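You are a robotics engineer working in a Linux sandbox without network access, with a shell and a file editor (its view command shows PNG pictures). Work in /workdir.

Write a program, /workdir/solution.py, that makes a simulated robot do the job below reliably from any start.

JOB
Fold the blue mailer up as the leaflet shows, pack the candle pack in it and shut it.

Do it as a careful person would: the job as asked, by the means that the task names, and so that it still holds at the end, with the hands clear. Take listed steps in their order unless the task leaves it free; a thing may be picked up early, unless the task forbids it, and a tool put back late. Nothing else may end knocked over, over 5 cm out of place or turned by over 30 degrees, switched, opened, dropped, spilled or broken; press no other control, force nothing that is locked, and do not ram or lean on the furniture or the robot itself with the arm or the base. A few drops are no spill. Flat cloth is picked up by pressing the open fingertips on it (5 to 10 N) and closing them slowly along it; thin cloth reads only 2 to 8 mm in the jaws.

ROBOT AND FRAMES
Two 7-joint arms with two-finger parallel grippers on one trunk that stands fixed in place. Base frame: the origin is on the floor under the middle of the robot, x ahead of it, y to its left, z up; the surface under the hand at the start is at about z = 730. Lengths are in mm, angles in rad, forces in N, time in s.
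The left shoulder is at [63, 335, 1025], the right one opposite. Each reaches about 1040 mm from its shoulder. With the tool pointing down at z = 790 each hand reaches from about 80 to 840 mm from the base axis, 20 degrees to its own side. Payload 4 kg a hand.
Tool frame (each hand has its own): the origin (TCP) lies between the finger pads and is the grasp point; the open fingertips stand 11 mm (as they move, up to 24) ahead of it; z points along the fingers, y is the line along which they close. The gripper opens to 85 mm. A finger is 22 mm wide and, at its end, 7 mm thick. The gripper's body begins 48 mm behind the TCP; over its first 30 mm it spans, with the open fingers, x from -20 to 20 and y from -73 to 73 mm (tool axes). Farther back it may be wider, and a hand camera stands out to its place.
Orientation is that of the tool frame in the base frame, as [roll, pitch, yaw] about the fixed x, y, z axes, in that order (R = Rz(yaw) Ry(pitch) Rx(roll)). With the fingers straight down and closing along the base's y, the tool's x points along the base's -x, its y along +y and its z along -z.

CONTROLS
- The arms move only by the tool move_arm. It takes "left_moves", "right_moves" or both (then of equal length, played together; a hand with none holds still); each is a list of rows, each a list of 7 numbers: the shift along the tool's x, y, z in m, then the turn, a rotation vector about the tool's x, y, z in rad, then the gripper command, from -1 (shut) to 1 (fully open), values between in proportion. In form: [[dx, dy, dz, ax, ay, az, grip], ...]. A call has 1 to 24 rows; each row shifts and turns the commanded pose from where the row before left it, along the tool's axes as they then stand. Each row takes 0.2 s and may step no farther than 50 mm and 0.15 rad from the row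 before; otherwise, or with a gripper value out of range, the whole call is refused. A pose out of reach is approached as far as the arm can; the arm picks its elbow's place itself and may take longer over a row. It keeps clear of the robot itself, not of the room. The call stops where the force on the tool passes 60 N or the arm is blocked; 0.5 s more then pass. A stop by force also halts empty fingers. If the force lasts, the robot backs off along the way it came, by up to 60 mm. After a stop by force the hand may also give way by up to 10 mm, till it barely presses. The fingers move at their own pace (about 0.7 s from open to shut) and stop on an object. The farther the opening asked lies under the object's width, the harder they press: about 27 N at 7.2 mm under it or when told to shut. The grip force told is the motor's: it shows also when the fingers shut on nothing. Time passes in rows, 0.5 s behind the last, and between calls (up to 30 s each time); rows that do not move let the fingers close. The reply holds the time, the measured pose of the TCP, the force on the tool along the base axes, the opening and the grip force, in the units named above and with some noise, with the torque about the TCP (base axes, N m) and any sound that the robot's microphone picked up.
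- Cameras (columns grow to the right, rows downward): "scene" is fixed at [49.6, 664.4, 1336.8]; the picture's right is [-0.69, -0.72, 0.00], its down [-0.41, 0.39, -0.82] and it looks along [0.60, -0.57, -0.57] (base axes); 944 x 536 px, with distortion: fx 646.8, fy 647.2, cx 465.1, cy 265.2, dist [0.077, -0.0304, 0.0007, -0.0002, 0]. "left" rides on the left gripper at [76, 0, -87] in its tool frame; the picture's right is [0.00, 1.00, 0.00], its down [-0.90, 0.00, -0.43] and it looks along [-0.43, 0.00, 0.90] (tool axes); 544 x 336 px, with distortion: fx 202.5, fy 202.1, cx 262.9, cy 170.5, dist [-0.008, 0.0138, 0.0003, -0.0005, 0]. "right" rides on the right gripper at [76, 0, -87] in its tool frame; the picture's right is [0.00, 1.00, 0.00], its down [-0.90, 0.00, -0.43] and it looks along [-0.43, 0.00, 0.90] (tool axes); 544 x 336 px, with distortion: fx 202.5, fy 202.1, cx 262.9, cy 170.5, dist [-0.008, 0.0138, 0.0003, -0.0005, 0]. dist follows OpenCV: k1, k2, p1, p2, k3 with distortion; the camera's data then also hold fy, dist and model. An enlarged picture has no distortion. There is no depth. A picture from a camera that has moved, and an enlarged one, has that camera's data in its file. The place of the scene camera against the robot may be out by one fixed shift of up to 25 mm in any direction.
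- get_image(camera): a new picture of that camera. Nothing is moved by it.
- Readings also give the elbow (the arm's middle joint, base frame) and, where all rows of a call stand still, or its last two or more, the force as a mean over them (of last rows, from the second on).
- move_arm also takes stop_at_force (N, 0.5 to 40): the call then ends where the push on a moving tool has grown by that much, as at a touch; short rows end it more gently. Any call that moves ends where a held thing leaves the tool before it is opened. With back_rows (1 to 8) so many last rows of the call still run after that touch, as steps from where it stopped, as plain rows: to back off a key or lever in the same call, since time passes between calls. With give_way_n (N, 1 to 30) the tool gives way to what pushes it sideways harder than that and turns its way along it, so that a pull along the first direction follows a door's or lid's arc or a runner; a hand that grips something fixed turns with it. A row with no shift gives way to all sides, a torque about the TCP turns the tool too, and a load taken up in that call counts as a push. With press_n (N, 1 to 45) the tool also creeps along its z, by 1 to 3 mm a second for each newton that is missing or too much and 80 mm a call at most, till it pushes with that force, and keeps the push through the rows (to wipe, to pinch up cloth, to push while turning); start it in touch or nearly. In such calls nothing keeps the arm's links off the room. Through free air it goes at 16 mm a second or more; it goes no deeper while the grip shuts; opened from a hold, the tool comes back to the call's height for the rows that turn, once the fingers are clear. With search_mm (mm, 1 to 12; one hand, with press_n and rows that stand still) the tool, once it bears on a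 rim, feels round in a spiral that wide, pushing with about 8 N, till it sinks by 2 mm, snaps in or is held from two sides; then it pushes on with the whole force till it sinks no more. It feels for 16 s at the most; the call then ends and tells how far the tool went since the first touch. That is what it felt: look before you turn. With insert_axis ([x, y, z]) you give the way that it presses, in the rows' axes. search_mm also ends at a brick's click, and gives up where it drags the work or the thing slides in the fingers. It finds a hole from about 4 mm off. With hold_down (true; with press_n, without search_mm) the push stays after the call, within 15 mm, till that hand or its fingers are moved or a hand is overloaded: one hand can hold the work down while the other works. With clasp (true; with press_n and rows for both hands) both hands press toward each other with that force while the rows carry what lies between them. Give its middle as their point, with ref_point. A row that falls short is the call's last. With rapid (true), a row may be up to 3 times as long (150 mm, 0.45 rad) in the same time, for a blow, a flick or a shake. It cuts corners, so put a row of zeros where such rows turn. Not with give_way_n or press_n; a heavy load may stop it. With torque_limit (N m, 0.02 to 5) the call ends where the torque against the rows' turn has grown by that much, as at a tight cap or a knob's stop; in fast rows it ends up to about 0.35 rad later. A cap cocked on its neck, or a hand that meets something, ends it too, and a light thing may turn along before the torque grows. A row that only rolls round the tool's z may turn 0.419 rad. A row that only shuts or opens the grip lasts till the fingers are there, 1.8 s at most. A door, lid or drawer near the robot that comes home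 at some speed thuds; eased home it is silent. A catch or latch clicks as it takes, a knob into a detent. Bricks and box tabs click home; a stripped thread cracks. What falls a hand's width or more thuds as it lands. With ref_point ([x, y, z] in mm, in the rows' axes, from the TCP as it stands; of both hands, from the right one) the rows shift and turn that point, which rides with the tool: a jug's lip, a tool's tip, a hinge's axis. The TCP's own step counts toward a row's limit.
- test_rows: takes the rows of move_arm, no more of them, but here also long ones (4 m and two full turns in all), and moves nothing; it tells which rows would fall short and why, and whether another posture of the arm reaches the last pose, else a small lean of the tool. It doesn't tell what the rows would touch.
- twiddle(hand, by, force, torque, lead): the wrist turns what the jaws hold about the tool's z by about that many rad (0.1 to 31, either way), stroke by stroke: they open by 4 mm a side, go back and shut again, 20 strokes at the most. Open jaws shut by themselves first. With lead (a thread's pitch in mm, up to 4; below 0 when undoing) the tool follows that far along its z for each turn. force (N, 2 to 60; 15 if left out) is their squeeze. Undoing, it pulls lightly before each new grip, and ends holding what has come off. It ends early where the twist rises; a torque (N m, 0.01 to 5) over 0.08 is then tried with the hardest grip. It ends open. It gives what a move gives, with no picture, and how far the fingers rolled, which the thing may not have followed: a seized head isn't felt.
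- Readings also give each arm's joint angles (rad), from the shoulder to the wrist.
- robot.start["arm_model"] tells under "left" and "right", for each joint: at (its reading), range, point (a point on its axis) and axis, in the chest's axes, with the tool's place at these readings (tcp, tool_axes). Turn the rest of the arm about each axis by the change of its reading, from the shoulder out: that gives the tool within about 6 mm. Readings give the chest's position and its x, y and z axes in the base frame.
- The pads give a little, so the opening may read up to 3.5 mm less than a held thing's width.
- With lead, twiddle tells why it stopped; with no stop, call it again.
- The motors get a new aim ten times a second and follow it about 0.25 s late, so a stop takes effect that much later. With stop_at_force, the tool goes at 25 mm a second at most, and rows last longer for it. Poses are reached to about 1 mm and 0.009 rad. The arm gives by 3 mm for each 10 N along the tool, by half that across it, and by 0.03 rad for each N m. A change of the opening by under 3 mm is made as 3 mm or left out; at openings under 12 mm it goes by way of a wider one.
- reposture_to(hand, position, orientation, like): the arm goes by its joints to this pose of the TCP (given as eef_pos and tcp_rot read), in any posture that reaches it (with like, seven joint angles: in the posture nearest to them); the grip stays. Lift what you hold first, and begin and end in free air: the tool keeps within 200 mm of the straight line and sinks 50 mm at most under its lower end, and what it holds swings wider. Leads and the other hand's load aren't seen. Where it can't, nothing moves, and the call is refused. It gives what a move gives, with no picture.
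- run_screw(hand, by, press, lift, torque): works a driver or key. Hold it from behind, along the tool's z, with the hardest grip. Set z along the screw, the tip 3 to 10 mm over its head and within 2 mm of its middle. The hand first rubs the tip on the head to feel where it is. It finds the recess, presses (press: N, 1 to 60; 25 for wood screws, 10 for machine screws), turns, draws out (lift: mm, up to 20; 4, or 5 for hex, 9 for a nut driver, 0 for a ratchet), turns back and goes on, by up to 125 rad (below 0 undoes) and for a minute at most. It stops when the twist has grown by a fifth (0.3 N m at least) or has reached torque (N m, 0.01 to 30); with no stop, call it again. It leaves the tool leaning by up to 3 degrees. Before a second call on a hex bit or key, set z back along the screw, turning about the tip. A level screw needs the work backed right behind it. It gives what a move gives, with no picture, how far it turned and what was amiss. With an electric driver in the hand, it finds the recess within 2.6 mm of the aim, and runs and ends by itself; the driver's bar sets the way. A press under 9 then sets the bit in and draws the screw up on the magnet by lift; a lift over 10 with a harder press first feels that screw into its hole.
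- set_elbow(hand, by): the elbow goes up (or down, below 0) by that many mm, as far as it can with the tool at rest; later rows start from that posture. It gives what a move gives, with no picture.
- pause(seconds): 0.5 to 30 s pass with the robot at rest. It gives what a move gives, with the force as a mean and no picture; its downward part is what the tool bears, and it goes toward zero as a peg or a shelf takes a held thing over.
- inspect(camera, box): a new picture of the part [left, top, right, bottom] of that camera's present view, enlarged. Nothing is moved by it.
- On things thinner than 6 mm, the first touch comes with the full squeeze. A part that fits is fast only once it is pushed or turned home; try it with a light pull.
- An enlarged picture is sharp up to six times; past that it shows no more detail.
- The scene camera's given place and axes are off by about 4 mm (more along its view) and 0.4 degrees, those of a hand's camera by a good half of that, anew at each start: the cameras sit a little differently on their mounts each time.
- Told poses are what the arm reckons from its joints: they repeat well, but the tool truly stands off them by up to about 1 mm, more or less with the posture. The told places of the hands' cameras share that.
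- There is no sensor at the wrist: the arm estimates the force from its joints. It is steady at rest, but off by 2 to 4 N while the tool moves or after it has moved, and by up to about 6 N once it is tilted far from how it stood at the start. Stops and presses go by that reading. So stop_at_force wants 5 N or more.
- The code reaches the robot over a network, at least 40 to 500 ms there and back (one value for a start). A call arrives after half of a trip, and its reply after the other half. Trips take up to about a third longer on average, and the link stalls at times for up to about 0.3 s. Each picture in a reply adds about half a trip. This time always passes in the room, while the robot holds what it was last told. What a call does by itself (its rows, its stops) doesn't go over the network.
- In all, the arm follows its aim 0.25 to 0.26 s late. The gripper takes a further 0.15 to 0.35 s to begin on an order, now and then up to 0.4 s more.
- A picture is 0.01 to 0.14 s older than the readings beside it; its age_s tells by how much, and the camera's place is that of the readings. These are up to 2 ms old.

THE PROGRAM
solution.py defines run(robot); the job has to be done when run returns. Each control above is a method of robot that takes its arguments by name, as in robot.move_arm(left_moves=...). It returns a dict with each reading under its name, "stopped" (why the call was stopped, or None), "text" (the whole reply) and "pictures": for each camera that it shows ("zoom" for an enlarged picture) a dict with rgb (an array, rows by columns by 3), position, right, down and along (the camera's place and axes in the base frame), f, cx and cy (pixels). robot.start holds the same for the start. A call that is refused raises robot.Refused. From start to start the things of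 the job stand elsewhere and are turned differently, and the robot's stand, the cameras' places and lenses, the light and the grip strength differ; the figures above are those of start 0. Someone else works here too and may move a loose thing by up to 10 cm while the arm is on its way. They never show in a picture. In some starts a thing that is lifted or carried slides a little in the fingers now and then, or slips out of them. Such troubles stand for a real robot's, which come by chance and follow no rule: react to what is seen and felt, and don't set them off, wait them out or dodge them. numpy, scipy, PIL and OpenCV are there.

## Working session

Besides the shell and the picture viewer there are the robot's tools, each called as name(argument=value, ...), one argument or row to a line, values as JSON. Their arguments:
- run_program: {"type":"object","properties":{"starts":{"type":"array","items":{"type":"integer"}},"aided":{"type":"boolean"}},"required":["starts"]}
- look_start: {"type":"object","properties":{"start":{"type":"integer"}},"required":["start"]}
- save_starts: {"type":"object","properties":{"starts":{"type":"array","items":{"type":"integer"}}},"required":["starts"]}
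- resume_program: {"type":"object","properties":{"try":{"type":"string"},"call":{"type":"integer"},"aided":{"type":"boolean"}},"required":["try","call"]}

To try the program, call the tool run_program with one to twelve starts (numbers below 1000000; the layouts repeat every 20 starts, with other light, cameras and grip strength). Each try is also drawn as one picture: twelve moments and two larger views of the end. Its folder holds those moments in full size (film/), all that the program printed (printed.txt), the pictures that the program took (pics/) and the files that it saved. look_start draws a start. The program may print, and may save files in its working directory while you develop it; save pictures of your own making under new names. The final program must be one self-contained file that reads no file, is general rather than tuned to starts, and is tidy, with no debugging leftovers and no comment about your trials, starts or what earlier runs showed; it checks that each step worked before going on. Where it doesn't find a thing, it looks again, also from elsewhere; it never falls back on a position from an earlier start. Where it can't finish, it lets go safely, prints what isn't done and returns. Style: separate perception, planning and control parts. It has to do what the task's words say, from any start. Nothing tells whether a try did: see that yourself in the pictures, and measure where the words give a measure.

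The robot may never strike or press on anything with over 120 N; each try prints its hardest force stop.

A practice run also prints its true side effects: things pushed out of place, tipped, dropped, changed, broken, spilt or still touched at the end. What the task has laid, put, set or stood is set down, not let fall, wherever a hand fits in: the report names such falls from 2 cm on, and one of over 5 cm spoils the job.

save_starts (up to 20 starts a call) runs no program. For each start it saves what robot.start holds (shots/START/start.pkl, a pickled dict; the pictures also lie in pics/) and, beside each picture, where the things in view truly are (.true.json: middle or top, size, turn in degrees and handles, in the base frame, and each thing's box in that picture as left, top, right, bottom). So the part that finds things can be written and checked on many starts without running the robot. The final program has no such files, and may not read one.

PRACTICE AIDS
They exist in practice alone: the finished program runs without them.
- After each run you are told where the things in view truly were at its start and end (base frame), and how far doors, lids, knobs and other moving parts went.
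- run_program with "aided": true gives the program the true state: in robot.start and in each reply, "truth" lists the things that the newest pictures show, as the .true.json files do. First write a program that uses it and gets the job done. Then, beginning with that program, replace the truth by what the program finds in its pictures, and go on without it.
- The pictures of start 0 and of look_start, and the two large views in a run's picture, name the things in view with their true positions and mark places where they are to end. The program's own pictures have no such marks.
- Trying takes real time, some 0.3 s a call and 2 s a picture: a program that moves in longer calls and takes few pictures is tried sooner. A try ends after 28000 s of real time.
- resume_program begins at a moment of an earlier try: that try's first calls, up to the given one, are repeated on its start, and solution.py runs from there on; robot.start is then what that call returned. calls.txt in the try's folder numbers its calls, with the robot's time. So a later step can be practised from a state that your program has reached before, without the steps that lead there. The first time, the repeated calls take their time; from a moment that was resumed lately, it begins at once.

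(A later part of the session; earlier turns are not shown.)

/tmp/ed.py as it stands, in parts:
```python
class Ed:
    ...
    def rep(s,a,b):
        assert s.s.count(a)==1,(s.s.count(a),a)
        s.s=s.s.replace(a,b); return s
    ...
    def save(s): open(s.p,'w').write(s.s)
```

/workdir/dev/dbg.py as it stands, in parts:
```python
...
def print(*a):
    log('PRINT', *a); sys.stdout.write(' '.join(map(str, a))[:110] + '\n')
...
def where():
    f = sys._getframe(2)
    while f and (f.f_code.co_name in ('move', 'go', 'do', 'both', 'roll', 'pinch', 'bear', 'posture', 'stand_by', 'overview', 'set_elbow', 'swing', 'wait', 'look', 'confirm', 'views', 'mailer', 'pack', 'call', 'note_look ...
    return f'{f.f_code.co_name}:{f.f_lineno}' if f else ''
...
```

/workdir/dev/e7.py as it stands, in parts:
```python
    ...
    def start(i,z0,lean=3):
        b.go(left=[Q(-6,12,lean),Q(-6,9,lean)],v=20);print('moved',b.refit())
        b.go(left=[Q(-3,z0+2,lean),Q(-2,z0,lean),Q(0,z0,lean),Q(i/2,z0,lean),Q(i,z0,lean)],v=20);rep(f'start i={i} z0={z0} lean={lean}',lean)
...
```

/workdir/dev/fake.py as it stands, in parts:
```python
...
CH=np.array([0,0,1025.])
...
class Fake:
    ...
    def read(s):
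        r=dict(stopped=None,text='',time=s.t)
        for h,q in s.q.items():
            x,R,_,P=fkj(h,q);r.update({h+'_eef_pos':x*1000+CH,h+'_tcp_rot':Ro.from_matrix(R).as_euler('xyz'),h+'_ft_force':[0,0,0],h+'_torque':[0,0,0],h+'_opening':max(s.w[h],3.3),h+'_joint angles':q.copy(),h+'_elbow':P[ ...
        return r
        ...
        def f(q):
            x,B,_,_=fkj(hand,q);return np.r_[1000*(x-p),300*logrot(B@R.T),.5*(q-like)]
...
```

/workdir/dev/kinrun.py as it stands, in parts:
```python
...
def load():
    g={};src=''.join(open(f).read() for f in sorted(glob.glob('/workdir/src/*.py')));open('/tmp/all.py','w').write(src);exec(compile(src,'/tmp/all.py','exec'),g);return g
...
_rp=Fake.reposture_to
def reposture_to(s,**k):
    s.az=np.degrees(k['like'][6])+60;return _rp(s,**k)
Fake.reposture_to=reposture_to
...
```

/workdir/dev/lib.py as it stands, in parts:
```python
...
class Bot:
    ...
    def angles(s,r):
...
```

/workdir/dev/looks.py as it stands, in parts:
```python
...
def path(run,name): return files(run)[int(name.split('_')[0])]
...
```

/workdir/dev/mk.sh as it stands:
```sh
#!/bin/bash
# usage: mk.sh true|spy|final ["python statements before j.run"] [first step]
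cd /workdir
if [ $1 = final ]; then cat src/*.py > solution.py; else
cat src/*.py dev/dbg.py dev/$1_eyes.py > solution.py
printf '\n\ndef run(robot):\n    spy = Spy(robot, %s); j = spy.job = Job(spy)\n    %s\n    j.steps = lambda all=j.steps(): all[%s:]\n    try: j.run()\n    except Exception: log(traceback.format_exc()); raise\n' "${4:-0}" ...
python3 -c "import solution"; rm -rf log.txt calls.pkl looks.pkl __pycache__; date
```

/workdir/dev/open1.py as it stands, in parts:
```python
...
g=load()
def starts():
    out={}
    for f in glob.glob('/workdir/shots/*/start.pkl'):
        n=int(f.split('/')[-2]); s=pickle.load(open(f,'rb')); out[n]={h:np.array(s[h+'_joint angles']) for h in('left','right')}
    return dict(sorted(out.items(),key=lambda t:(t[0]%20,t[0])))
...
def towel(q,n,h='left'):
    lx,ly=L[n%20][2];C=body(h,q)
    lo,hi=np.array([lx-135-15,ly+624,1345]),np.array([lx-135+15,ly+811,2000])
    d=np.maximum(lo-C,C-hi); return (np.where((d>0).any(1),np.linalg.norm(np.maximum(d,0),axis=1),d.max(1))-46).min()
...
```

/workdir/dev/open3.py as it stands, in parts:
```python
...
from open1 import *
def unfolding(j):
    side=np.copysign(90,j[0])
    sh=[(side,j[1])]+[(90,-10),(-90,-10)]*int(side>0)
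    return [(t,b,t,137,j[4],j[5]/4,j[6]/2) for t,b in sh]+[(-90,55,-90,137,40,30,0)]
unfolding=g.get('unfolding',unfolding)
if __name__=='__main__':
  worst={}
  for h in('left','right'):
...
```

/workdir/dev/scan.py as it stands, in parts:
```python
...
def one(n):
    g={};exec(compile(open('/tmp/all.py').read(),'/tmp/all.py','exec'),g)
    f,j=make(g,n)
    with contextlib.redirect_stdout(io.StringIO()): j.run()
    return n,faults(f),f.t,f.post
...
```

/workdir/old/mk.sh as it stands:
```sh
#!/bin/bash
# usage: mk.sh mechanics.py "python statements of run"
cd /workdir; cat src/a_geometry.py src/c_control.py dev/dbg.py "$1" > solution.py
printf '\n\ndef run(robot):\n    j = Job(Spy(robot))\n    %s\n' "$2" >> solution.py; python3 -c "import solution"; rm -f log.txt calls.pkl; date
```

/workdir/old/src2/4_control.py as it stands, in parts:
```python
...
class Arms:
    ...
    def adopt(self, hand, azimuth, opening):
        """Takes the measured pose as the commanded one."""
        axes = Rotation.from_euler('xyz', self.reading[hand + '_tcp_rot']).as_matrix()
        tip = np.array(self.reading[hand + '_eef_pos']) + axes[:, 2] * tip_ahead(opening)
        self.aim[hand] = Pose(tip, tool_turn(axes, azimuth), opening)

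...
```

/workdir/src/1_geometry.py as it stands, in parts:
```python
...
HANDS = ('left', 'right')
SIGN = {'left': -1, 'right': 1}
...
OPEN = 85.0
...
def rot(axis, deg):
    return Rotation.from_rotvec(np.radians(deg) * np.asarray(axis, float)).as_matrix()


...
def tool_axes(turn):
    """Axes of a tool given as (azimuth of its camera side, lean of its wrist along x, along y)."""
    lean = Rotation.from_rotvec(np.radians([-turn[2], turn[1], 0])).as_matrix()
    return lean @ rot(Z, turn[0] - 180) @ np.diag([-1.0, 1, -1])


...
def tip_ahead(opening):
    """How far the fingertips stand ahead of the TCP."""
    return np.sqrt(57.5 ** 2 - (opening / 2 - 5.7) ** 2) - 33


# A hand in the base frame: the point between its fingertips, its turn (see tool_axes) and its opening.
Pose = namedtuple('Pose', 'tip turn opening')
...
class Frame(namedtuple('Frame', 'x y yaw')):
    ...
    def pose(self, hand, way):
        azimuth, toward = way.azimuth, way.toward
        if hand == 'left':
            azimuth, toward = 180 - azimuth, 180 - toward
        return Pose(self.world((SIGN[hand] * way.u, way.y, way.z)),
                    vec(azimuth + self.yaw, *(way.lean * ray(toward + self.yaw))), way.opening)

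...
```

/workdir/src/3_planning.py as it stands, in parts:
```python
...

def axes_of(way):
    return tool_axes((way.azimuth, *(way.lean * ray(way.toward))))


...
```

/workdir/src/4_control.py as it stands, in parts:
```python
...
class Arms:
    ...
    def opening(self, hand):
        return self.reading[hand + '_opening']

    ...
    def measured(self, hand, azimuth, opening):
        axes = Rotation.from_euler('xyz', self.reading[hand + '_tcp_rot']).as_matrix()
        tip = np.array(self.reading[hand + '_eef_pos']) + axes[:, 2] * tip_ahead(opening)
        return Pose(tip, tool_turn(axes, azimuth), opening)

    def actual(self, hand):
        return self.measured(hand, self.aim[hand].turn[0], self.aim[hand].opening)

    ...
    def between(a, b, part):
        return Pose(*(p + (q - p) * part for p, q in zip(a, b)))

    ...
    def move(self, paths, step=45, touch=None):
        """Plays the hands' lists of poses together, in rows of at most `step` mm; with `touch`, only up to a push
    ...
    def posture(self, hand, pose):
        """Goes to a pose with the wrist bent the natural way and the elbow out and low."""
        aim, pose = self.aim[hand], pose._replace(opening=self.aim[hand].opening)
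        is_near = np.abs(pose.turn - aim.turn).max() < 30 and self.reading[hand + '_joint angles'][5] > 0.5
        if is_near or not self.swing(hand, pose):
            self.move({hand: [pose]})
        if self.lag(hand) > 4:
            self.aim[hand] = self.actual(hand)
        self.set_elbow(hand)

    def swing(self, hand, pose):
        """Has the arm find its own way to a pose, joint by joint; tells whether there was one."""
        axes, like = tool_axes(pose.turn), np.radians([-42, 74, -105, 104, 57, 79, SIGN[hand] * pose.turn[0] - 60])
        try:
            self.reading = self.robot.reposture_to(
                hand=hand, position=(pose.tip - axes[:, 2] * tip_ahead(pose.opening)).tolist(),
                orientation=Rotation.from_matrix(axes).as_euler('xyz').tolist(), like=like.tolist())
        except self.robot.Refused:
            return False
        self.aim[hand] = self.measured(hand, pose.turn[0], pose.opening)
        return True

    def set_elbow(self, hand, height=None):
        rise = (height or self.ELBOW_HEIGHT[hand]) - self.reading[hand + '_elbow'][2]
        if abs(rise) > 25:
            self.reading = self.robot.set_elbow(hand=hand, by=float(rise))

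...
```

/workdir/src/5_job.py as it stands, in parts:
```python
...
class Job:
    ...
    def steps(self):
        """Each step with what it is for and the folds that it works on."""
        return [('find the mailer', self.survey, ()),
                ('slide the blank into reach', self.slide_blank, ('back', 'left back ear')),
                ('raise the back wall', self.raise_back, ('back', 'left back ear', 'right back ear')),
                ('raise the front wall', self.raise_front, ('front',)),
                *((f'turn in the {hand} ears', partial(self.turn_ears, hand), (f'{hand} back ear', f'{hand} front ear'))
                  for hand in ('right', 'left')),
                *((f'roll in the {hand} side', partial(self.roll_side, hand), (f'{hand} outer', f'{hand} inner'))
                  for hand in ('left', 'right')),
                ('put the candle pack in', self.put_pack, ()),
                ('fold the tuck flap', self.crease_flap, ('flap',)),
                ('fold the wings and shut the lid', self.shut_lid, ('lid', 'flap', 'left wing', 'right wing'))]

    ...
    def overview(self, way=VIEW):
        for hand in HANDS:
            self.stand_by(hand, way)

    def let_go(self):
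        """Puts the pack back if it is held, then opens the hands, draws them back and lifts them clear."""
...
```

```bash
cd /workdir && python3 - <<'E'
s=open('dev/open3.py').read()
a=s.index('def unfolding');b=s.index("unfolding=g.get")
s=s[:a]+'''def unfolding(j):
    turn,tilt,twist=j[:3];sh=[]
    if abs(tilt)>float(sys.argv[1]):
        turn=twist=np.copysign(90,turn);sh.append((turn,tilt,twist))
    sh+=[(turn,tilt/4,twist),(-90,12,-90)]
    return [(*s,137,j[4],j[5]/8,j[6]/2) for s in sh]+[(-90,55,-90,137,40,15,0)]
'''+s[b:]
open('dev/open3.py','w').write(s)
E
python3 dev/open3.py 42; python3 dev/open3.py 28 | grep -v '^r '
```

```text
l 0 [  33.   33.   50.   85.  -26.   74. -161.] start 106 [ 48. 103. 120.  45.] dev [24. 44. 10. 21.] sink [ 0. 25.  0.  0.] z 897 x 549
l 1 [  49.   28.   53.   87.  -23.   77. -174.] start 71 [-15.  12.  43.  90.] dev [25. 41.  9. 21.] sink [ 0. 28.  0.  0.] z 901 x 507
l 301 [  51.   27.   58.   81.  -23.   85. -174.] start 70 [-23.  12.  43.  90.] dev [33. 46.  9. 21.] sink [ 0. 32.  0.  0.] z 899 x 511
l 361 [  55.   33.   68.   93.  -31.   76. -162.] start 90 [-15.   9.  43.  90.] dev [26. 56. 11. 21.] sink [ 0. 40.  0.  0.] z 897 x 503
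l 381 [  55.   34.   62.   84.  -30.   80. -171.] start 112 [-9.  9. 43. 90.] dev [32. 50. 11. 21.] sink [ 0. 35.  0.  0.] z 895 x 521
l 401 [  53.   35.   58.   88.  -30.   74. -171.] start 112 [-3.  9. 43. 90.] dev [26. 45. 11. 21.] sink [ 0. 32.  0.  0.] z 896 x 518
l 421 [  46.   37.   66.   87.  -34.   78. -157.] start 85 [-28.   9.  43.  90.] dev [32. 56. 12. 21.] sink [ 0. 38.  0.  0.] z 894 x 534
l 303 [  53.   34.   60.   89.  -30.   75. -169.] start 94 [ 9. 51. 79. 70.] dev [26. 48. 11. 21.] sink [ 0. 33.  0.  0.] z 897 x 514
l 4 [  55.   30.   67.   79.  -28.   89. -170.] start 74 [-11.  93. 115.  45.] dev [40. 53. 10. 21.] sink [ 0. 38.  0.  0.] z 896 x 519
l 306 [  28.   33.   41.   82.  -22.   72. -166.] start 70 [ 7. 53. 79. 70.] dev [21. 38.  9. 21.] sink [ 0. 18.  0.  0.] z 898 x 562
l 346 [  33.   33.   49.   78.  -25.   80. -165.] start 81 [ 2. 53. 79. 70.] dev [29. 43.  9. 21.] sink [ 0. 24.  0.  0.] z 896 x 559
l 7 [  33.   35.   70.   92.  -33.   77. -138.] start 49 [ 26. 151. 167.  46.] dev [29. 59. 12. 21.] sink [ 0. 43.  0.  0.] z 896 x 503
l 8 [  26.   36.   56.   91.  -32.   70. -144.] start 84 [15. 60. 83. 70.] dev [23. 50. 11. 21.] sink [ 0. 30.  0.  0.] z 896 x 534
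l 348 [  29.   31.   44.   84.  -22.   74. -163.] start 104 [39. 66. 83. 70.] dev [23. 41.  9. 21.] sink [ 0. 22.  0.  0.] z 900 x 545
l 9 [ 85. -11.  52. 112.   9.  75. 144.] start 137 [137. 121. 120.  45.] dev [11. 40.  2. 21.] sink [ 0. 37.  0.  0.] z 924 x 434
l 41011 [ 64.  -7.  36. 114.   4.  72. 151.] start 143 [143. 121. 120.  45.] dev [11. 38.  3. 21.] sink [ 0. 36.  0.  0.] z 927 x 436
l 312 [  57.   28.   76.   92.  -28.   82. -159.] start 114 [ 46. 103. 120.  45.] dev [29. 58. 10. 21.] sink [ 0. 46.  0.  0.] z 898 x 488
l 13 [  27.   49.   78.   79.  -47.   88. -133.] start 87 [87. 98. 49. 79. 70.] dev [55.  4. 78. 15. 21.] sink [23.  0. 71.  0.  0.] z 885 x 573
l 14 [ -45.   22.   -8.   79.    3.   79. -143.] start 9 [-5. 41. 43. 96.] dev [25. 26.  3. 21.] sink [0. 5. 0. 0.] z 916 x 432
l 314 [ 48.  34.  46.  84. 155. -73.   0.] start 54 [-29.  10.  43.  96.] dev [22. 28. 52. 21.] sink [ 0. 22.  0.  0.] z 898 x 523
l 334 [ -48.   24.  -13.   83.    5.   73. -145.] start 17 [-4. 41. 43. 96.] dev [21. 24.  3. 21.] sink [0. 3. 0. 0.] z 917 x 435
l 354 [ -43.   22.   -5.   76.    2.   82. -142.] start 6 [-4. 41. 43. 96.] dev [28. 27.  3. 21.] sink [0. 5. 0. 0.] z 914 x 430
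l 394 [ -50.   23.  -15.   80.    6.   78. -146.] start 20 [-5. 41. 43. 96.] dev [24. 23.  3. 21.] sink [0. 3. 0. 0.] z 918 x 433
l 414 [  55.   36.   61.   78.  -31.   83. -175.] start 81 [-33.   8.  43.  96.] dev [37. 48. 11. 21.] sink [ 0. 33.  0.  0.] z 893 x 534
l 434 [  54.   35.   59.   80.  -30.   81. -175.] start 74 [-32.   9.  43.  96.] dev [34. 46. 11. 21.] sink [ 0. 32.  0.  0.] z 894 x 530
l 454 [  54.   38.   57.   83.  -32.   77. -175.] start 82 [-24.   8.  43.  96.] dev [30. 41. 11. 21.] sink [ 0. 30.  0.  0.] z 893 x 530
l 474 [-12.  50. -62.  67.  43.  85. 137.] start 44 [33. 43. 43. 43. 96.] dev [68.  4.  0.  5. 21.] sink [42.  1.  0.  2.  0.] z 922 x 599
l 494 [ -45.   23.   -8.   83.    3.   73. -143.] start 10 [-4. 41. 43. 96.] dev [21. 26.  3. 21.] sink [0. 4. 0. 0.] z 916 x 435
l 35 [-36.  53. -73.  71.  50.  88. 152.] start 18 [ 18. 152. 151. 151.  40.] dev [43.  4.  0.  6. 21.] sink [38.  3.  0.  2.  0.] z 926 x 596
l 316 [  36.   38.   58.   89.  -33.   72. -153.] start 91 [ 8. 51. 79. 70.] dev [25. 51. 12. 21.] sink [ 0. 31.  0.  0.] z 895 x 543
l 318 [  44.   31.   64.   79.  -27.   87. -162.] start 103 [-9. 12. 43. 88.] dev [38. 52. 10. 21.] sink [ 0. 36.  0.  0.] z 896 x 529
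l 338 [-126.  -41.  -83.   96.  -41.   90. -134.] start 88 [-15.  43.  43.  88.] dev [43. 32. 13. 21.] sink [0. 2. 0. 0.] z 953 x 450
l 358 [ 52.  25.  63.  85. 158. -83.  11.] start 100 [ 9. 15. 43. 88.] dev [30. 49. 59. 21.] sink [ 0. 35.  0.  0.] z 901 x 498
l 378 [  35.   39.   70.   87.  -37.   80. -143.] start 97 [-26.  12.  43.  88.] dev [37. 60. 13. 21.] sink [ 0. 43.  0.  0.] z 892 x 537
l 19 [  14.   37.   49.   85.  -29.   71. -141.] start 26 [ -5. 104. 120.  45.] dev [23. 46. 11. 21.] sink [ 0. 24.  0.  0.] z 895 x 547
left [  8.  21.   0. 885. 430.] [ 70.  78.  71. 953. 599.]
r 2 [  18.   28.   61.   80.  -24.   86. -139.] start 492 [492. 565. 581. 510.] dev [35. 51.  9. 10.] sink [ 0. 33.  0.  0.] z 899 x 494
r 342 [  36.   26.   76.   94.  -26.   80. -136.] start 448 [448. 554. 581. 510.] dev [26. 58. 10. 10.] sink [ 0. 46.  0.  0.] z 900 x 452
r 362 [  -1.   34.   36.   78.  -20.   75. -142.] start 555 [555. 579. 582. 510.] dev [22. 39.  8. 10.] sink [ 0. 15.  0.  0.] z 897 x 541
r 382 [  21.   33.   52.   83.  -27.   77. -147.] start 468 [468. 556. 581. 510.] dev [27. 47. 10. 10.] sink [ 0. 27.  0.  0.] z 897 x 542
r 422 [  42.   32.   81.   95.  -32.   81. -138.] start 402 [402. 540. 580. 510.] dev [30. 64. 11. 10.] sink [ 0. 52.  0.  0.] z 896 x 473
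r 14 [  29.   35.   53.   80.  -28.   79. -156.] start 430 [430. 533. 581. 520.] dev [30. 46. 10. 10.] sink [ 0. 26.  0.  0.] z 895 x 563
r 17 [-19.  45. -58.  75.  37.  79. 143.] start 560 [560. 632. 632. 634. 554.] dev [50.  3.  0.  3. 10.] sink [35.  0.  0.  1.  0.] z 928 x 577
right [430.  20.   0. 895. 432.] [631.  64.  52. 951. 577.]
l 0 [  33.   33.   50.   85.  -26.   74. -161.] start 106 [106. 144. 110. 120.  45.] dev [35.  2. 70. 10. 21.] sink [21.  0. 64.  0.  0.] z 894 x 549
l 1 [  49.   28.   53.   87.  -23.   77. -174.] start 71 [-15.  12.  43.  90.] dev [25. 41.  9. 21.] sink [ 0. 28.  0.  0.] z 901 x 507
l 301 [  51.   27.   58.   81.  -23.   85. -174.] start 70 [-23.  12.  43.  90.] dev [33. 46.  9. 21.] sink [ 0. 32.  0.  0.] z 899 x 511
l 361 [  55.   33.   68.   93.  -31.   76. -162.] start 90 [90. 33.  9. 43. 90.] dev [31.  2. 69. 11. 21.] sink [12.  0. 63.  0.  0.] z 895 x 498
l 381 [  55.   34.   62.   84.  -30.   80. -171.] start 112 [112.  33.   9.  43.  90.] dev [38.  2. 70. 11. 21.] sink [ 8.  0. 63.  0.  0.] z 893 x 516
l 401 [  53.   35.   58.   88.  -30.   74. -171.] start 112 [112.  34.   9.  43.  90.] dev [34.  2. 71. 11. 21.] sink [21.  0. 64.  0.  0.] z 894 x 514
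l 421 [  46.   37.   66.   87.  -34.   78. -157.] start 85 [85. 35.  8. 43. 90.] dev [34.  2. 71. 12. 21.] sink [16.  0. 65.  0.  0.] z 892 x 531
l 322 [ 28.  32. -16.  80.   9.  69. 135.] start 14 [14. 63. 51. 79. 70.] dev [88.  1. 72.  2. 21.] sink [79.  0. 67.  0.  0.] z 883 x 497
l 303 [  53.   34.   60.   89.  -30.   75. -169.] start 94 [94. 67. 51. 79. 70.] dev [34.  2. 70. 11. 21.] sink [16.  0. 63.  0.  0.] z 895 x 510
l 4 [  55.   30.   67.   79.  -28.   89. -170.] start 74 [ 74. 100.  93. 115.  45.] dev [43.  2. 66. 10. 21.] sink [ 0.  0. 59.  0.  0.] z 894 x 513
l 306 [  28.   33.   41.   82.  -22.   72. -166.] start 70 [70. 87. 55. 79. 70.] dev [37.  2. 71.  9. 21.] sink [28.  1. 64.  0.  0.] z 894 x 562
l 346 [  33.   33.   49.   78.  -25.   80. -165.] start 81 [81. 87. 55. 79. 70.] dev [41.  2. 69.  9. 21.] sink [11.  0. 63.  0.  0.] z 893 x 559
l 7 [  33.   35.   70.   92.  -33.   77. -138.] start 49 [ 49. 203. 169. 167.  46.] dev [32.  2. 70. 12. 21.] sink [12.  0. 64.  0.  0.] z 894 x 506
l 8 [  26.   36.   56.   91.  -32.   70. -144.] start 84 [ 84. 123.  70.  83.  70.] dev [32.  2. 72. 11. 21.] sink [24.  0. 66.  0.  0.] z 894 x 534
l 308 [  27.   29.   43.   91.  -21.   69. -159.] start 82 [ 82. 117.  71.  83.  70.] dev [31.  1. 68.  9. 21.] sink [26.  0. 62.  0.  0.] z 898 x 526
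l 348 [  29.   31.   44.   84.  -22.   74. -163.] start 104 [104. 118.  71.  83.  70.] dev [36.  1. 69.  9. 21.] sink [15.  0. 62.  0.  0.] z 895 x 545
l 9 [ 85. -11.  52. 112.   9.  75. 144.] start 137 [137. 121. 120.  45.] dev [11. 40.  2. 21.] sink [ 0. 37.  0.  0.] z 924 x 434
l 41011 [ 64.  -7.  36. 114.   4.  72. 151.] start 143 [143. 121. 120.  45.] dev [11. 38.  3. 21.] sink [ 0. 36.  0.  0.] z 927 x 436
l 312 [  57.   28.   76.   92.  -28.   82. -159.] start 114 [114. 141. 111. 120.  45.] dev [28.  1. 66. 10. 21.] sink [ 1.  0. 59.  0.  0.] z 897 x 484
l 13 [  27.   49.   78.   79.  -47.   88. -133.] start 87 [87. 98. 49. 79. 70.] dev [55.  4. 78. 15. 21.] sink [23.  0. 71.  0.  0.] z 885 x 573
l 14 [ -45.   22.   -8.   79.    3.   79. -143.] start 9 [-5. 41. 43. 96.] dev [25. 26.  3. 21.] sink [0. 5. 0. 0.] z 916 x 432
l 314 [ 48.  34.  46.  84. 155. -73.   0.] start 54 [54. 27.  9. 43. 96.] dev [38.  2. 71. 52. 21.] sink [26.  0. 64.  0.  0.] z 894 x 522
l 334 [ -48.   24.  -13.   83.    5.   73. -145.] start 17 [-4. 41. 43. 96.] dev [21. 24.  3. 21.] sink [0. 3. 0. 0.] z 917 x 435
l 354 [ -43.   22.   -5.   76.    2.   82. -142.] start 6 [-4. 41. 43. 96.] dev [28. 27.  3. 21.] sink [0. 5. 0. 0.] z 914 x 430
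l 394 [ -50.   23.  -15.   80.    6.   78. -146.] start 20 [-5. 41. 43. 96.] dev [24. 23.  3. 21.] sink [0. 3. 0. 0.] z 918 x 433
l 414 [  55.   36.   61.   78.  -31.   83. -175.] start 81 [81. 27.  8. 43. 96.] dev [44.  2. 71. 11. 21.] sink [ 8.  0. 64.  0.  0.] z 891 x 528
l 434 [  54.   35.   59.   80.  -30.   81. -175.] start 74 [74. 27.  8. 43. 96.] dev [42.  2. 70. 11. 21.] sink [ 9.  0. 64.  0.  0.] z 892 x 525
l 454 [  54.   38.   57.   83.  -32.   77. -175.] start 82 [82. 27.  8. 43. 96.] dev [39.  2. 72. 11. 21.] sink [23.  0. 66.  0.  0.] z 891 x 526
l 474 [-12.  50. -62.  67.  43.  85. 137.] start 44 [33. 43. 43. 43. 96.] dev [68.  4.  0.  5. 21.] sink [42.  1.  0.  2.  0.] z 922 x 599
l 494 [ -45.   23.   -8.   83.    3.   73. -143.] start 10 [-4. 41. 43. 96.] dev [21. 26.  3. 21.] sink [0. 4. 0. 0.] z 916 x 435
l 35 [-36.  53. -73.  71.  50.  88. 152.] start 18 [ 18. 152. 151. 151.  40.] dev [43.  4.  0.  6. 21.] sink [38.  3.  0.  2.  0.] z 926 x 596
l 316 [  36.   38.   58.   89.  -33.   72. -153.] start 91 [91. 90. 53. 79. 70.] dev [28.  2. 73. 12. 21.] sink [24.  0. 67.  0.  0.] z 893 x 543
l 318 [  44.   31.   64.   79.  -27.   87. -162.] start 103 [103.  59.  14.  43.  88.] dev [41.  2. 67. 10. 21.] sink [ 0.  0. 60.  0.  0.] z 894 x 527
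l 358 [ 52.  25.  63.  85. 158. -83.  11.] start 100 [ 9. 15. 43. 88.] dev [30. 49. 59. 21.] sink [ 0. 35.  0.  0.] z 901 x 498
l 378 [  35.   39.   70.   87.  -37.   80. -143.] start 97 [97. 67. 12. 43. 88.] dev [38.  3. 73. 13. 21.] sink [16.  0. 66.  0.  0.] z 891 x 538
l 19 [  14.   37.   49.   85.  -29.   71. -141.] start 26 [ 26. 147. 109. 120.  45.] dev [40.  2. 73. 11. 21.] sink [28.  0. 66.  0.  0.] z 892 x 547
left [  8.  21.   1. 883. 430.] [ 70.  88.  79. 952. 599.]
right [345.  23.   0. 853. 432.] [643. 121. 118. 954. 577.]
```

```bash
cd /workdir && cat > dev/open4.py <<'E'
import sys,itertools; sys.path.insert(0,'/workdir/dev')
from open1 import *
ST=starts()
def test(first):
    out=[]
    for n,q in ST.items():
        a=q['left'];Q=np.linspace(a,np.radians(first(np.degrees(a))),12);z=np.array([fkj('left',p)[0][2]*1000+1025 for p in Q])
        c=[towel(p,n) for p in Q];out.append((n,min(c)-min(c[0],10),min(z[0],z[-1])-z.min(),z.min()))
    o=np.array(out);return 'loss %.0f'%np.minimum(o[:,1],0).sum(),{int(n):int(c) for n,c,_,_ in o if c<-6},'sink',{int(n):int(s) for n,_,s,_ in o if s>40},'z %.0f'%o[:,3].min()
for S,k1,k2 in itertools.product((75,90),(1,.8),(0,.5,1)):
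    def first(j):
        side=np.copysign(S,j[0]) if j[1]>0 else np.copysign(180-S,j[0]);return side,j[1]*k1,side+k2*(j[2]-j[0])*(1-abs(j[1])/40 if abs(j[1])<40 else 0),137,j[4],j[5]/4,j[6]/2
    print(S,k1,k2,*test(first))
E
python3 dev/open4.py
```

```text
75 1 0 loss -128 {321: -9, 405: -8, 14: -14, 334: -7, 354: -14, 374: -36, 394: -12, 494: -8, 18: -14} sink {} z 819
75 1 0.5 loss -45 {374: -23, 18: -9} sink {} z 819
75 1 1 loss -7 {} sink {} z 819
75 0.8 0 loss -189 {321: -9, 405: -11, 14: -24, 334: -19, 354: -24, 374: -36, 394: -22, 494: -20, 18: -18} sink {} z 835
75 0.8 0.5 loss -105 {14: -14, 334: -10, 354: -13, 374: -23, 394: -13, 494: -10, 18: -13} sink {} z 835
75 0.8 1 loss -18 {18: -7} sink {} z 835
90 1 0 loss -69 {321: -8, 374: -34, 18: -9} sink {322: 67, 5: 46} z 884
90 1 0.5 loss -29 {374: -21} sink {322: 57, 5: 42} z 879
90 1 1 loss -2 {} sink {322: 48} z 875
90 0.8 0 loss -141 {321: -8, 405: -6, 14: -18, 334: -12, 354: -18, 374: -33, 394: -17, 494: -12, 18: -12} sink {322: 45} z 892
90 0.8 0.5 loss -47 {374: -21, 18: -6} sink {} z 892
90 0.8 1 loss -2 {} sink {} z 892
```

```bash
cd /workdir && cp -r src old/src5 && python3 - <<'E'
import pickle
s=pickle.load(open('shots/74014/start.pkl','rb'))
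print([k for k in s]); print({k:s[k] for k in s if 'chest' in k}); print({k:type(v) for k,v in s['arm_model'].items()}); print(s['arm_model']['left'])
import glob,numpy as np
print({str(np.round(pickle.load(open(f,'rb'))['chest axes'],2).tolist()) for f in glob.glob('shots/*/start.pkl')})
E
cat dev/ed.py dev/smoke.py dev/scan.py
```

```text
['stopped', 'text', 'time', 'left_eef_pos', 'left_tcp_rot', 'left_ft_force', 'left_torque', 'left_opening', 'left_gripper_force', 'left_joint angles', 'left_elbow', 'right_eef_pos', 'right_tcp_rot', 'right_ft_force', 'right_torque', 'right_opening', 'right_gripper_force', 'right_joint angles', 'right_elbow', 'chest position', 'chest axes', 'pictures', 'arm_model']
{'chest position': [0.1, -0.1, 1024.8], 'chest axes': [[1.0, 0.0, 0.0], [0.0, 1.0, 0.0], [0.0, 0.0, 1.0]]}
{'left': <class 'dict'>, 'right': <class 'dict'>}
{'at': [2.82639, -0.95661, 1.64462, 1.43763, 0.95347, 1.58703, 2.03575], 'range': [[-3.05433, 3.05433], [-2.19911, 2.19911], [-3.05433, 3.05433], [0.03491, 2.53073], [-3.05433, 3.05433], [-2.04204, 2.04204], [-3.05433, 3.05433]], 'point': [[60.0, 330.0, -128.4], [61.7, 324.9, 0.0], [227.1, 372.1, 121.2], [387.2, 423.8, 247.7], [477.6, 236.1, 256.3], [525.1, 141.4, 258.1], [525.0, 141.3, 90.7]], 'axis': [[0.0, 0.0, -1.0], [0.31, -0.9507, 0.0], [0.777, 0.2533, 0.5762], [0.5235, 0.2483, -0.8151], [0.4496, -0.8931, 0.0167], [0.8932, 0.4496, 0.0005], [0.0007, -0.0002, -1.0]], 'slides': [False, False, False, False, False, False, False], 'tcp': [525.1, 141.3, -51.4], 'tool_axes': [[-1.0, -0.0014, -0.0007], [-0.0014, 1.0, -0.0002], [0.0007, -0.0002, -1.0]]}
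{'[[1.0, 0.0, 0.0], [-0.0, 1.0, 0.0], [0.0, 0.0, 1.0]]', '[[1.0, 0.0, 0.0], [0.0, 1.0, 0.0], [0.0, 0.0, 1.0]]'}
class Ed:
    def __init__(s,p): s.p='/workdir/'+p; s.s=open(s.p).read()
    def rep(s,a,b):
        assert s.s.count(a)==1,(s.s.count(a),a)
        s.s=s.s.replace(a,b); return s
    def between(s,a,b,new):
        i=s.s.index(a);j=s.s.index(b,i);s.s=s.s[:i]+new+s.s[j:];return s
    def save(s): open(s.p,'w').write(s.s)
"""runs solution.py (a dev build) on the kinematic fake, to catch slips of the pen"""
import sys,os,runpy; sys.path.insert(0,'/workdir/dev')
from kinrun import *
os.chdir('/tmp'); n=4
real=[r for name,kw,r in calls('041_start4')+calls('042_start200') if name=='get_image']
f=Fake(n);f.leg=L[n][2];st=pickle.load(open('/workdir/shots/4/start.pkl','rb'))
truth=[t for r in real for t in r['truth']]
Fake.get_image=lambda s,camera:dict({k:v for k,v in real[-1].items()},truth=truth,pictures={camera:st['pictures'][camera]})
g=runpy.run_path('/workdir/solution.py');G=g['run'].__globals__
E=G['Eyes'];_m=E.mailer;_p=E.pack;B=E.__mro__[-2];m,p,leg=L[n]
def mailer(s,views,box,folds,doubtful=()): return box or G['Frame'](*m),folds
B.mailer=mailer;B.calibrate=lambda *a:None;B.table_span=lambda *a:(leg[0]-212,leg[0]+242)
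B.pack=lambda s,v,span,z=0:(G['Frame'](*p) if z==0 else s.job.box)
_i=G['Job'].__init__
def init(s,r): _i(s,r);s.eyes.job=s
G['Job'].__init__=init
G['Job'].require=staticmethod(lambda *a:None);G['Arms'].bear=lambda *a:None
g['run'](f);os.path.exists('/tmp/log.txt') and print(open('/tmp/log.txt').read()[-400:])
import sys; sys.path.insert(0,'/workdir/dev')
from kinrun import *
import collections, multiprocessing as mp, io, contextlib
def one(n):
    g={};exec(compile(open('/tmp/all.py').read(),'/tmp/all.py','exec'),g)
    f,j=make(g,n)
    with contextlib.redirect_stdout(io.StringIO()): j.run()
    return n,faults(f),f.t,f.post
if __name__=='__main__':
    load(); N=list(map(int,sys.argv[1:])) or range(20)
    with mp.Pool(2) as p: R=p.map(one,N)
    A=collections.defaultdict(list)
    for n,F,t,_ in R:
        for k,v in F.items(): A[k].append(f'{n}:{v:.0f}')
    for k,v in sorted(A.items(),key=lambda t:int(t[0][0].split(':')[1])): print(*k,' '.join(v))
    print('t',R[0][2]);Q=np.vstack([r[3] for r in R]);print('postures',len(Q)/len(R),np.median(Q,0),Q.min(0),Q.max(0))
```

```bash
cd /workdir/dev && python3 - <<'E'
from ed import Ed
Ed('src/1_geometry.py').rep('''# A hand in the base frame: the point''','''def tool_place(model, joints):
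    """The TCP and the tool's axes in the chest's frame, for an arm's model and its joint angles."""
    turn, shift = np.eye(3), np.zeros(3)
    for point, axis, change in zip(model['point'], model['axis'], joints - np.degrees(model['at'])):
        turned = turn @ rot(axis, change)
        turn, shift = turned, shift + (turn - turned) @ point
    return turn @ model['tcp'] + shift, turn @ np.transpose(model['tool_axes'])


# A hand in the base frame: the point''').save()
Ed('src/3_planning.py').rep('''def axes_of(way):''','''def unfolding(joints):
    """Joint angles by which an elbow gets to its outer side in the plane of the shoulders and with the forearm
    steep, so that the arm keeps behind and under the washing that hangs over the table."""
    turn, tilt, twist, _, roll, pitch, spin = joints
    side = np.copysign(90, turn)
    shoulders = [(side, 0.8 * tilt, side + (twist - turn) * max(1 - abs(tilt) / 40, 0))]
    if side > 0:
        shoulders += [(90, -10, 90), (-90, -10, -90)]
    return [(*shoulder, 137, roll, pitch / 4, spin / 2) for shoulder in shoulders] + [(-90, 55, -90, 137, 40, 30, 0)]


def axes_of(way):''').save()
Ed('src/4_control.py').between('''    def swing(self, hand, pose):''','''    def set_elbow(''','''    def swing(self, hand, tcp, axes, like):
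        """Has the arm find its own way to a pose, joint by joint; tells whether there was one."""
        try:
            self.reading = self.robot.reposture_to(hand=hand, position=tcp.tolist(), like=np.radians(like).tolist(),
                                                   orientation=Rotation.from_matrix(axes).as_euler('xyz').tolist())
        except self.robot.Refused:
            return False
        self.adopt(hand, self.aim[hand].opening)
        return True

    def unfold(self, hand):
        """Brings an elbow down on its outer side from whatever posture the arm is in."""
        chest = np.transpose(self.reading['chest axes'])
        for joints in unfolding(np.degrees(self.reading[hand + '_joint angles'])):
            tcp, axes = tool_place(self.robot.start['arm_model'][hand], joints)
            self.swing(hand, self.reading['chest position'] + chest @ tcp, chest @ axes, joints)

''').rep('''        if is_near or not self.swing(hand, pose):
            self.move({hand: [pose]})
''','''        axes, like = tool_axes(pose.turn), (-42, 74, -105, 104, 57, 79, SIGN[hand] * pose.turn[0] - 60)
        if is_near or not self.swing(hand, pose.tip - axes[:, 2] * tip_ahead(pose.opening), axes, like):
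            self.move({hand: [pose]})
''').rep('''        for hand in HANDS:
            wrist = np.degrees(self.reading[hand + '_joint angles'][6])
            self.aim[hand] = self.measured(hand, SIGN[hand] * (wrist + 28), np.clip(self.opening(hand), 0, OPEN))
''','''        for hand in HANDS:
            self.adopt(hand, np.clip(self.opening(hand), 0, OPEN))
''').rep('''    def actual(self, hand):''','''    def adopt(self, hand, opening):
        """Takes a hand's measured pose as its aim, with as many turns of azimuth as its last joint has made."""
        wrist = np.degrees(self.reading[hand + '_joint angles'][6])
        self.aim[hand] = self.measured(hand, SIGN[hand] * (wrist + 45), opening)

    def actual(self, hand):''').save()
Ed('src/5_job.py').rep('''        return [('find the mailer', self.survey, ()),''','''        return [('bring the left arm down', partial(self.arms.unfold, 'left'), ()),
                ('find the mailer', self.survey, ()),''').save()
E
cd .. && python3 dev/open3.py 42 | grep -v '^r' ; python3 dev/scan.py
```

```text
l 321 [ -58.    8.  -14.  107.    2.   65. -137.] start -16 [-16.  62.  90.] dev [13. 32.  8.] sink [ 0. 26.  0.] z 879 x 420
l 322 [ 28.  32. -16.  80.   9.  69. 135.] start 14 [14. 61. 62. 77. 70.] dev [58.  1. 62.  6.  8.] sink [30.  0.  0.  0.  0.] z 893 x 468
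l 342 [ 44.  21.  -1.  88.   0.  71. 135.] start 76 [76. 61. 62. 77. 70.] dev [33. 14. 62.  8.  8.] sink [0. 0. 0. 0. 0.] z 899 x 423
l 402 [ 46.  23.  -1.  85.   0.  72. 133.] start 81 [81. 61. 62. 77. 70.] dev [37. 13. 62.  8.  8.] sink [0. 0. 0. 0. 0.] z 899 x 422
l 422 [ 43.  20.  -3.  85.   1.  76. 134.] start 73 [73. 61. 62. 77. 70.] dev [35. 14. 61.  8.  8.] sink [0. 0. 0. 0. 0.] z 898 x 420
l 5 [  6.  19. -21. 105.   8.  57. 149.] start -35 [-35.  61.  62.  77.  70.] dev [33.  8. 65.  5.  8.] sink [25.  0.  0.  0.  0.] z 899 x 440
l 14 [ -45.   22.   -8.   79.    3.   79. -143.] start 9 [ 9. 58. 96.] dev [36.  9.  8.] sink [0. 5. 0.] z 900 x 425
l 354 [ -43.   22.   -5.   76.    2.   82. -142.] start 6 [ 6. 58. 96.] dev [40. 11.  8.] sink [0. 7. 0.] z 898 x 423
l 374 [ -45.    5.   -5.  100.    0.   74. -141.] start -3 [-5. 59. 96.] dev [15. 32.  8.] sink [ 0. 25.  0.] z 880 x 420
l 16 [-146.  -51.  -75.   85.  -51.  104. -118.] start 55 [54. 78. 70.] dev [47. 30.  8.] sink [0. 0. 0.] z 894 x 489
l 356 [-143.  -54.  -76.   90.  127. -102.   61.] start 73 [73. 78. 70.] dev [ 40. 127.   8.] sink [0. 0. 0.] z 894 x 487
l 17 [-126.  -50.  -76.   80.  -51.  108. -142.] start 97 [78. 77. 70.] dev [45. 32.  8.] sink [0. 0. 0.] z 892 x 494
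l 18 [ -55.   24.   -4.   87.    2.   69. -128.] start -9 [-10.  63.  88.] dev [39. 10.  8.] sink [0. 9. 0.] z 896 x 420
l 418 [-128.  -48.  -74.   92.  -47.  101. -130.] start 108 [106.  41.  88.] dev [31. 27.  8.] sink [0. 0. 0.] z 898 x 454
left [ 24.  10.   0. 879. 420.] [ 92. 127.  30. 905. 598.]multiprocessing.pool.RemoteTraceback: 
"""
Traceback (most recent call last):
  File "/workdir/dev/scan.py", line 7, in one
    with contextlib.redirect_stdout(io.StringIO()): j.run()
                                                    ~~~~~^^
  File "/tmp/all.py", line 939, in run
    step()
    ~~~~^^
  File "/tmp/all.py", line 886, in unfold
    self.swing(hand, self.reading['chest position'] + chest @ tcp, chest @ axes, joints)
                     ~~~~~~~~~~~~^^^^^^^^^^^^^^^^^^
KeyError: 'chest position'
"""

The above exception was the direct cause of the following exception:

Traceback (most recent call last):
  File "/workdir/dev/scan.py", line 11, in <module>
    with mp.Pool(2) as p: R=p.map(one,N)
                            ~~~~~^^^^^^^
KeyError: 'chest position'
```

```bash
cd /workdir/dev && python3 - <<'E'
from ed import Ed
Ed('src/4_control.py').between('''        chest = np.transpose(self.reading['chest axes'])''','''    def set_elbow(''','''        model, chest, axes = (self.robot.start[key] for key in ('arm_model', 'chest position', 'chest axes'))
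        for joints in unfolding(np.degrees(self.reading[hand + '_joint angles'])):
            tcp, turn = tool_place(model[hand], joints)
            self.swing(hand, chest + tcp @ axes, np.transpose(axes) @ turn, joints)

''').save()
Ed('dev/kinrun.py').rep('''    s.az=np.degrees(k['like'][6])+60;return _rp(s,**k)''','''    s.az=np.degrees(k['like'][6])+60;h=k['hand'];a=s.q[h];r=_rp(s,**k);Q=np.linspace(a,s.q[h],20)
    if h=='left': s.tw=getattr(s,'tw',[])+[(min(towel(q,s.leg) for q in Q),[f'{f.function}:{f.lineno}' for f in inspect.stack(0) if f.filename=='/tmp/all.py'][-2:][0])]
    return r
def towel(q,leg):
    x,R,_,P=fkj('left',q);x=x*1000+CH;P=P*1000+CH;C=np.vstack([np.linspace(P[1],P[3],14),np.linspace(P[3],P[5],11),np.linspace(P[5],x-90*R[:,2],8)])
    lo,hi=np.array([leg[0]-150,leg[1]+624,1345]),np.array([leg[0]-120,leg[1]+811,2000])
    d=np.maximum(lo-C,C-hi); return (np.where((d>0).any(1),np.linalg.norm(np.maximum(d,0),axis=1),d.max(1))-46).min()''').rep('''    out={}
''','''    out={(tag,'l','towel'):20-c for c,tag in getattr(f,'tw',[]) if c<20}
    for tag,h,T,gap in f.rec:
        c=min(towel(np.radians(q),f.leg) for q in T[:,:7]) if h=='left' else 99
        if c<20: out[tag,'l','towel']=max(out.get((tag,'l','towel'),0),20-c)
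''').save()
E
cd .. && python3 dev/scan.py
```

```text
unfold:886 l towel 5:55 12:25 14:11 18:30
survey:1102 l q6+ 19:1
slide_blank:1117 l towel 3:5
slide_blank:1123 l q4+ 1:0 3:4 6:4 14:0 18:4 19:3
slide_blank:1123 l q6+ 3:1
slide_blank:1126 l q2 19:0
stand_ear_up:1144 r elzR 5:2
take_ear:1156 l leaf 18:11
take_ear:1158 l leaf 1:0 14:0 18:12
take_ear:1159 l leaf 1:0 14:0 18:12
turn_ears:1213 r elzR 1:2 8:8 9:5 11:11 12:2 16:2 18:13 19:18
turn_ears:1213 l leaf 1:18 14:1
turn_ears:1213 l q6+ 8:0
turn_ears:1213 r leaf 14:1
turn_ears:1214 r leg 0:10 2:0 7:8
turn_ears:1214 r elzR 0:5 1:4 3:3 4:3 6:2 7:6 8:10 9:11 11:12 12:8 13:6 15:5 16:9 17:4 18:14 19:19
turn_ears:1214 l leaf 1:6
roll_side:1234 l towel 0:8 3:5 7:11 8:1 9:14 11:11 12:12 13:2 15:15 16:5 19:16
crease_side:1249 r leg 0:2
crease_side:1250 r leg 0:6 2:5
straighten_back:1272 l towel 0:5 3:4 7:0 8:2 9:13 11:10 12:10 13:1 15:10 16:6 18:4 19:14
straighten_back:1272 l q4- 2:1
straighten_back:1275 l towel 0:8 3:5 7:11 8:1 9:14 11:11 12:12 13:2 15:15 16:5 19:16
tuck_side:1281 r leg 0:0
bring_pack:1317 r leg 2:20 8:14 12:3 13:15
bring_pack:1322 r leg 2:20 8:14 12:3 13:15
bring_pack:1322 r leaf 14:6
crease_flap:1349 r q5 0:24 1:25 2:25 3:25 4:25 5:26 6:25 7:20 8:23 9:20 10:25 11:22 12:23 13:22 14:25 15:24 16:20 17:24 18:23 19:20
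crease_flap:1351 r q5 0:13 1:15 2:14 3:15 4:14 5:15 6:15 7:10 8:13 9:10 10:14 11:12 12:13 13:12 14:14 15:13 16:11 17:14 18:12 19:10
enter_wings:1411 l q4+ 7:3 9:3 11:0 13:0 16:3 18:1 19:3
meet_flap:1419 l q4+ 7:3 9:2 11:0 13:0 16:2 18:1 19:3
enter_flap:1428 r leg 0:5 7:5 12:4
enter_flap:1428 r leaf 1:10 14:10 18:10
enter_flap:1431 r leaf 1:10 14:10 18:10
t 546.1999999999999
postures 20.95 [ -44.   70. -102.   99.   51.   81.  -44.   29.] [ -79.   60. -118.   35.   32.   30. -174. -168.] [  8.  94. -57. 131. 109. 109.  76. 174.]
```

```bash
cd /workdir; dev/mk.sh spy && python3 dev/smoke.py | tail -2; dev/mk.sh spy "j.steps = lambda all=j.steps(): all[:2]"
```

```text
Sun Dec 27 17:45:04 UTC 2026
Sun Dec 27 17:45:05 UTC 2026Traceback (most recent call last):
  File "/workdir/dev/smoke.py", line 18, in <module>
    g['run'](f);os.path.exists('/tmp/log.txt') and print(open('/tmp/log.txt').read()[-400:])
    ~~~~~~~~^^^
  File "/workdir/solution.py", line 1546, in run
    try: j.run()
         ~~~~~^^
  File "/workdir/solution.py", line 939, in run
    step()
    ~~~~^^
  File "/workdir/solution.py", line 886, in unfold
    self.swing(hand, chest + tcp @ axes, np.transpose(axes) @ turn, joints)
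    ~~~~~~~~~~^^^^^^^^^^^^^^^^^^^^^^^^^^^^^^^^^^^^^^^^^^^^^^^^^^^^^^^^^^^^^
  File "/workdir/solution.py", line 874, in swing
    self.reading = self.robot.reposture_to(hand=hand, position=tcp.tolist(), like=np.radians(like).tolist(),
                   ~~~~~~~~~~~~~~~~~~~~~~~^^^^^^^^^^^^^^^^^^^^^^^^^^^^^^^^^^^^^^^^^^^^^^^^^^^^^^^^^^^^^^^^^^
                                           orientation=Rotation.from_matrix(axes).as_euler('xyz').tolist())
                                           ^^^^^^^^^^^^^^^^^^^^^^^^^^^^^^^^^^^^^^^^^^^^^^^^^^^^^^^^^^^^^^^^
  File "/workdir/solution.py", line 1479, in call
    try: r = fn(**kw)
             ~~^^^^^^
  File "/workdir/dev/kinrun.py", line 20, in reposture_to
    if h=='left': s.tw=getattr(s,'tw',[])+[(min(towel(q,s.leg) for q in Q),[f'{f.function}:{f.lineno}' for f in inspect.stack(0) if f.filename=='/tmp/all.py'][-2:][0])]
                                                                           ~~~~~~~~~~~~~~~~~~~~~~~~~~~~~~~~~~~~~~~~~~~~~~~~~~~~~~~~~~~~~~~~~~~~~~~~~~~~~~~~~~~~~~~~^^^
IndexError: list index out of range
```

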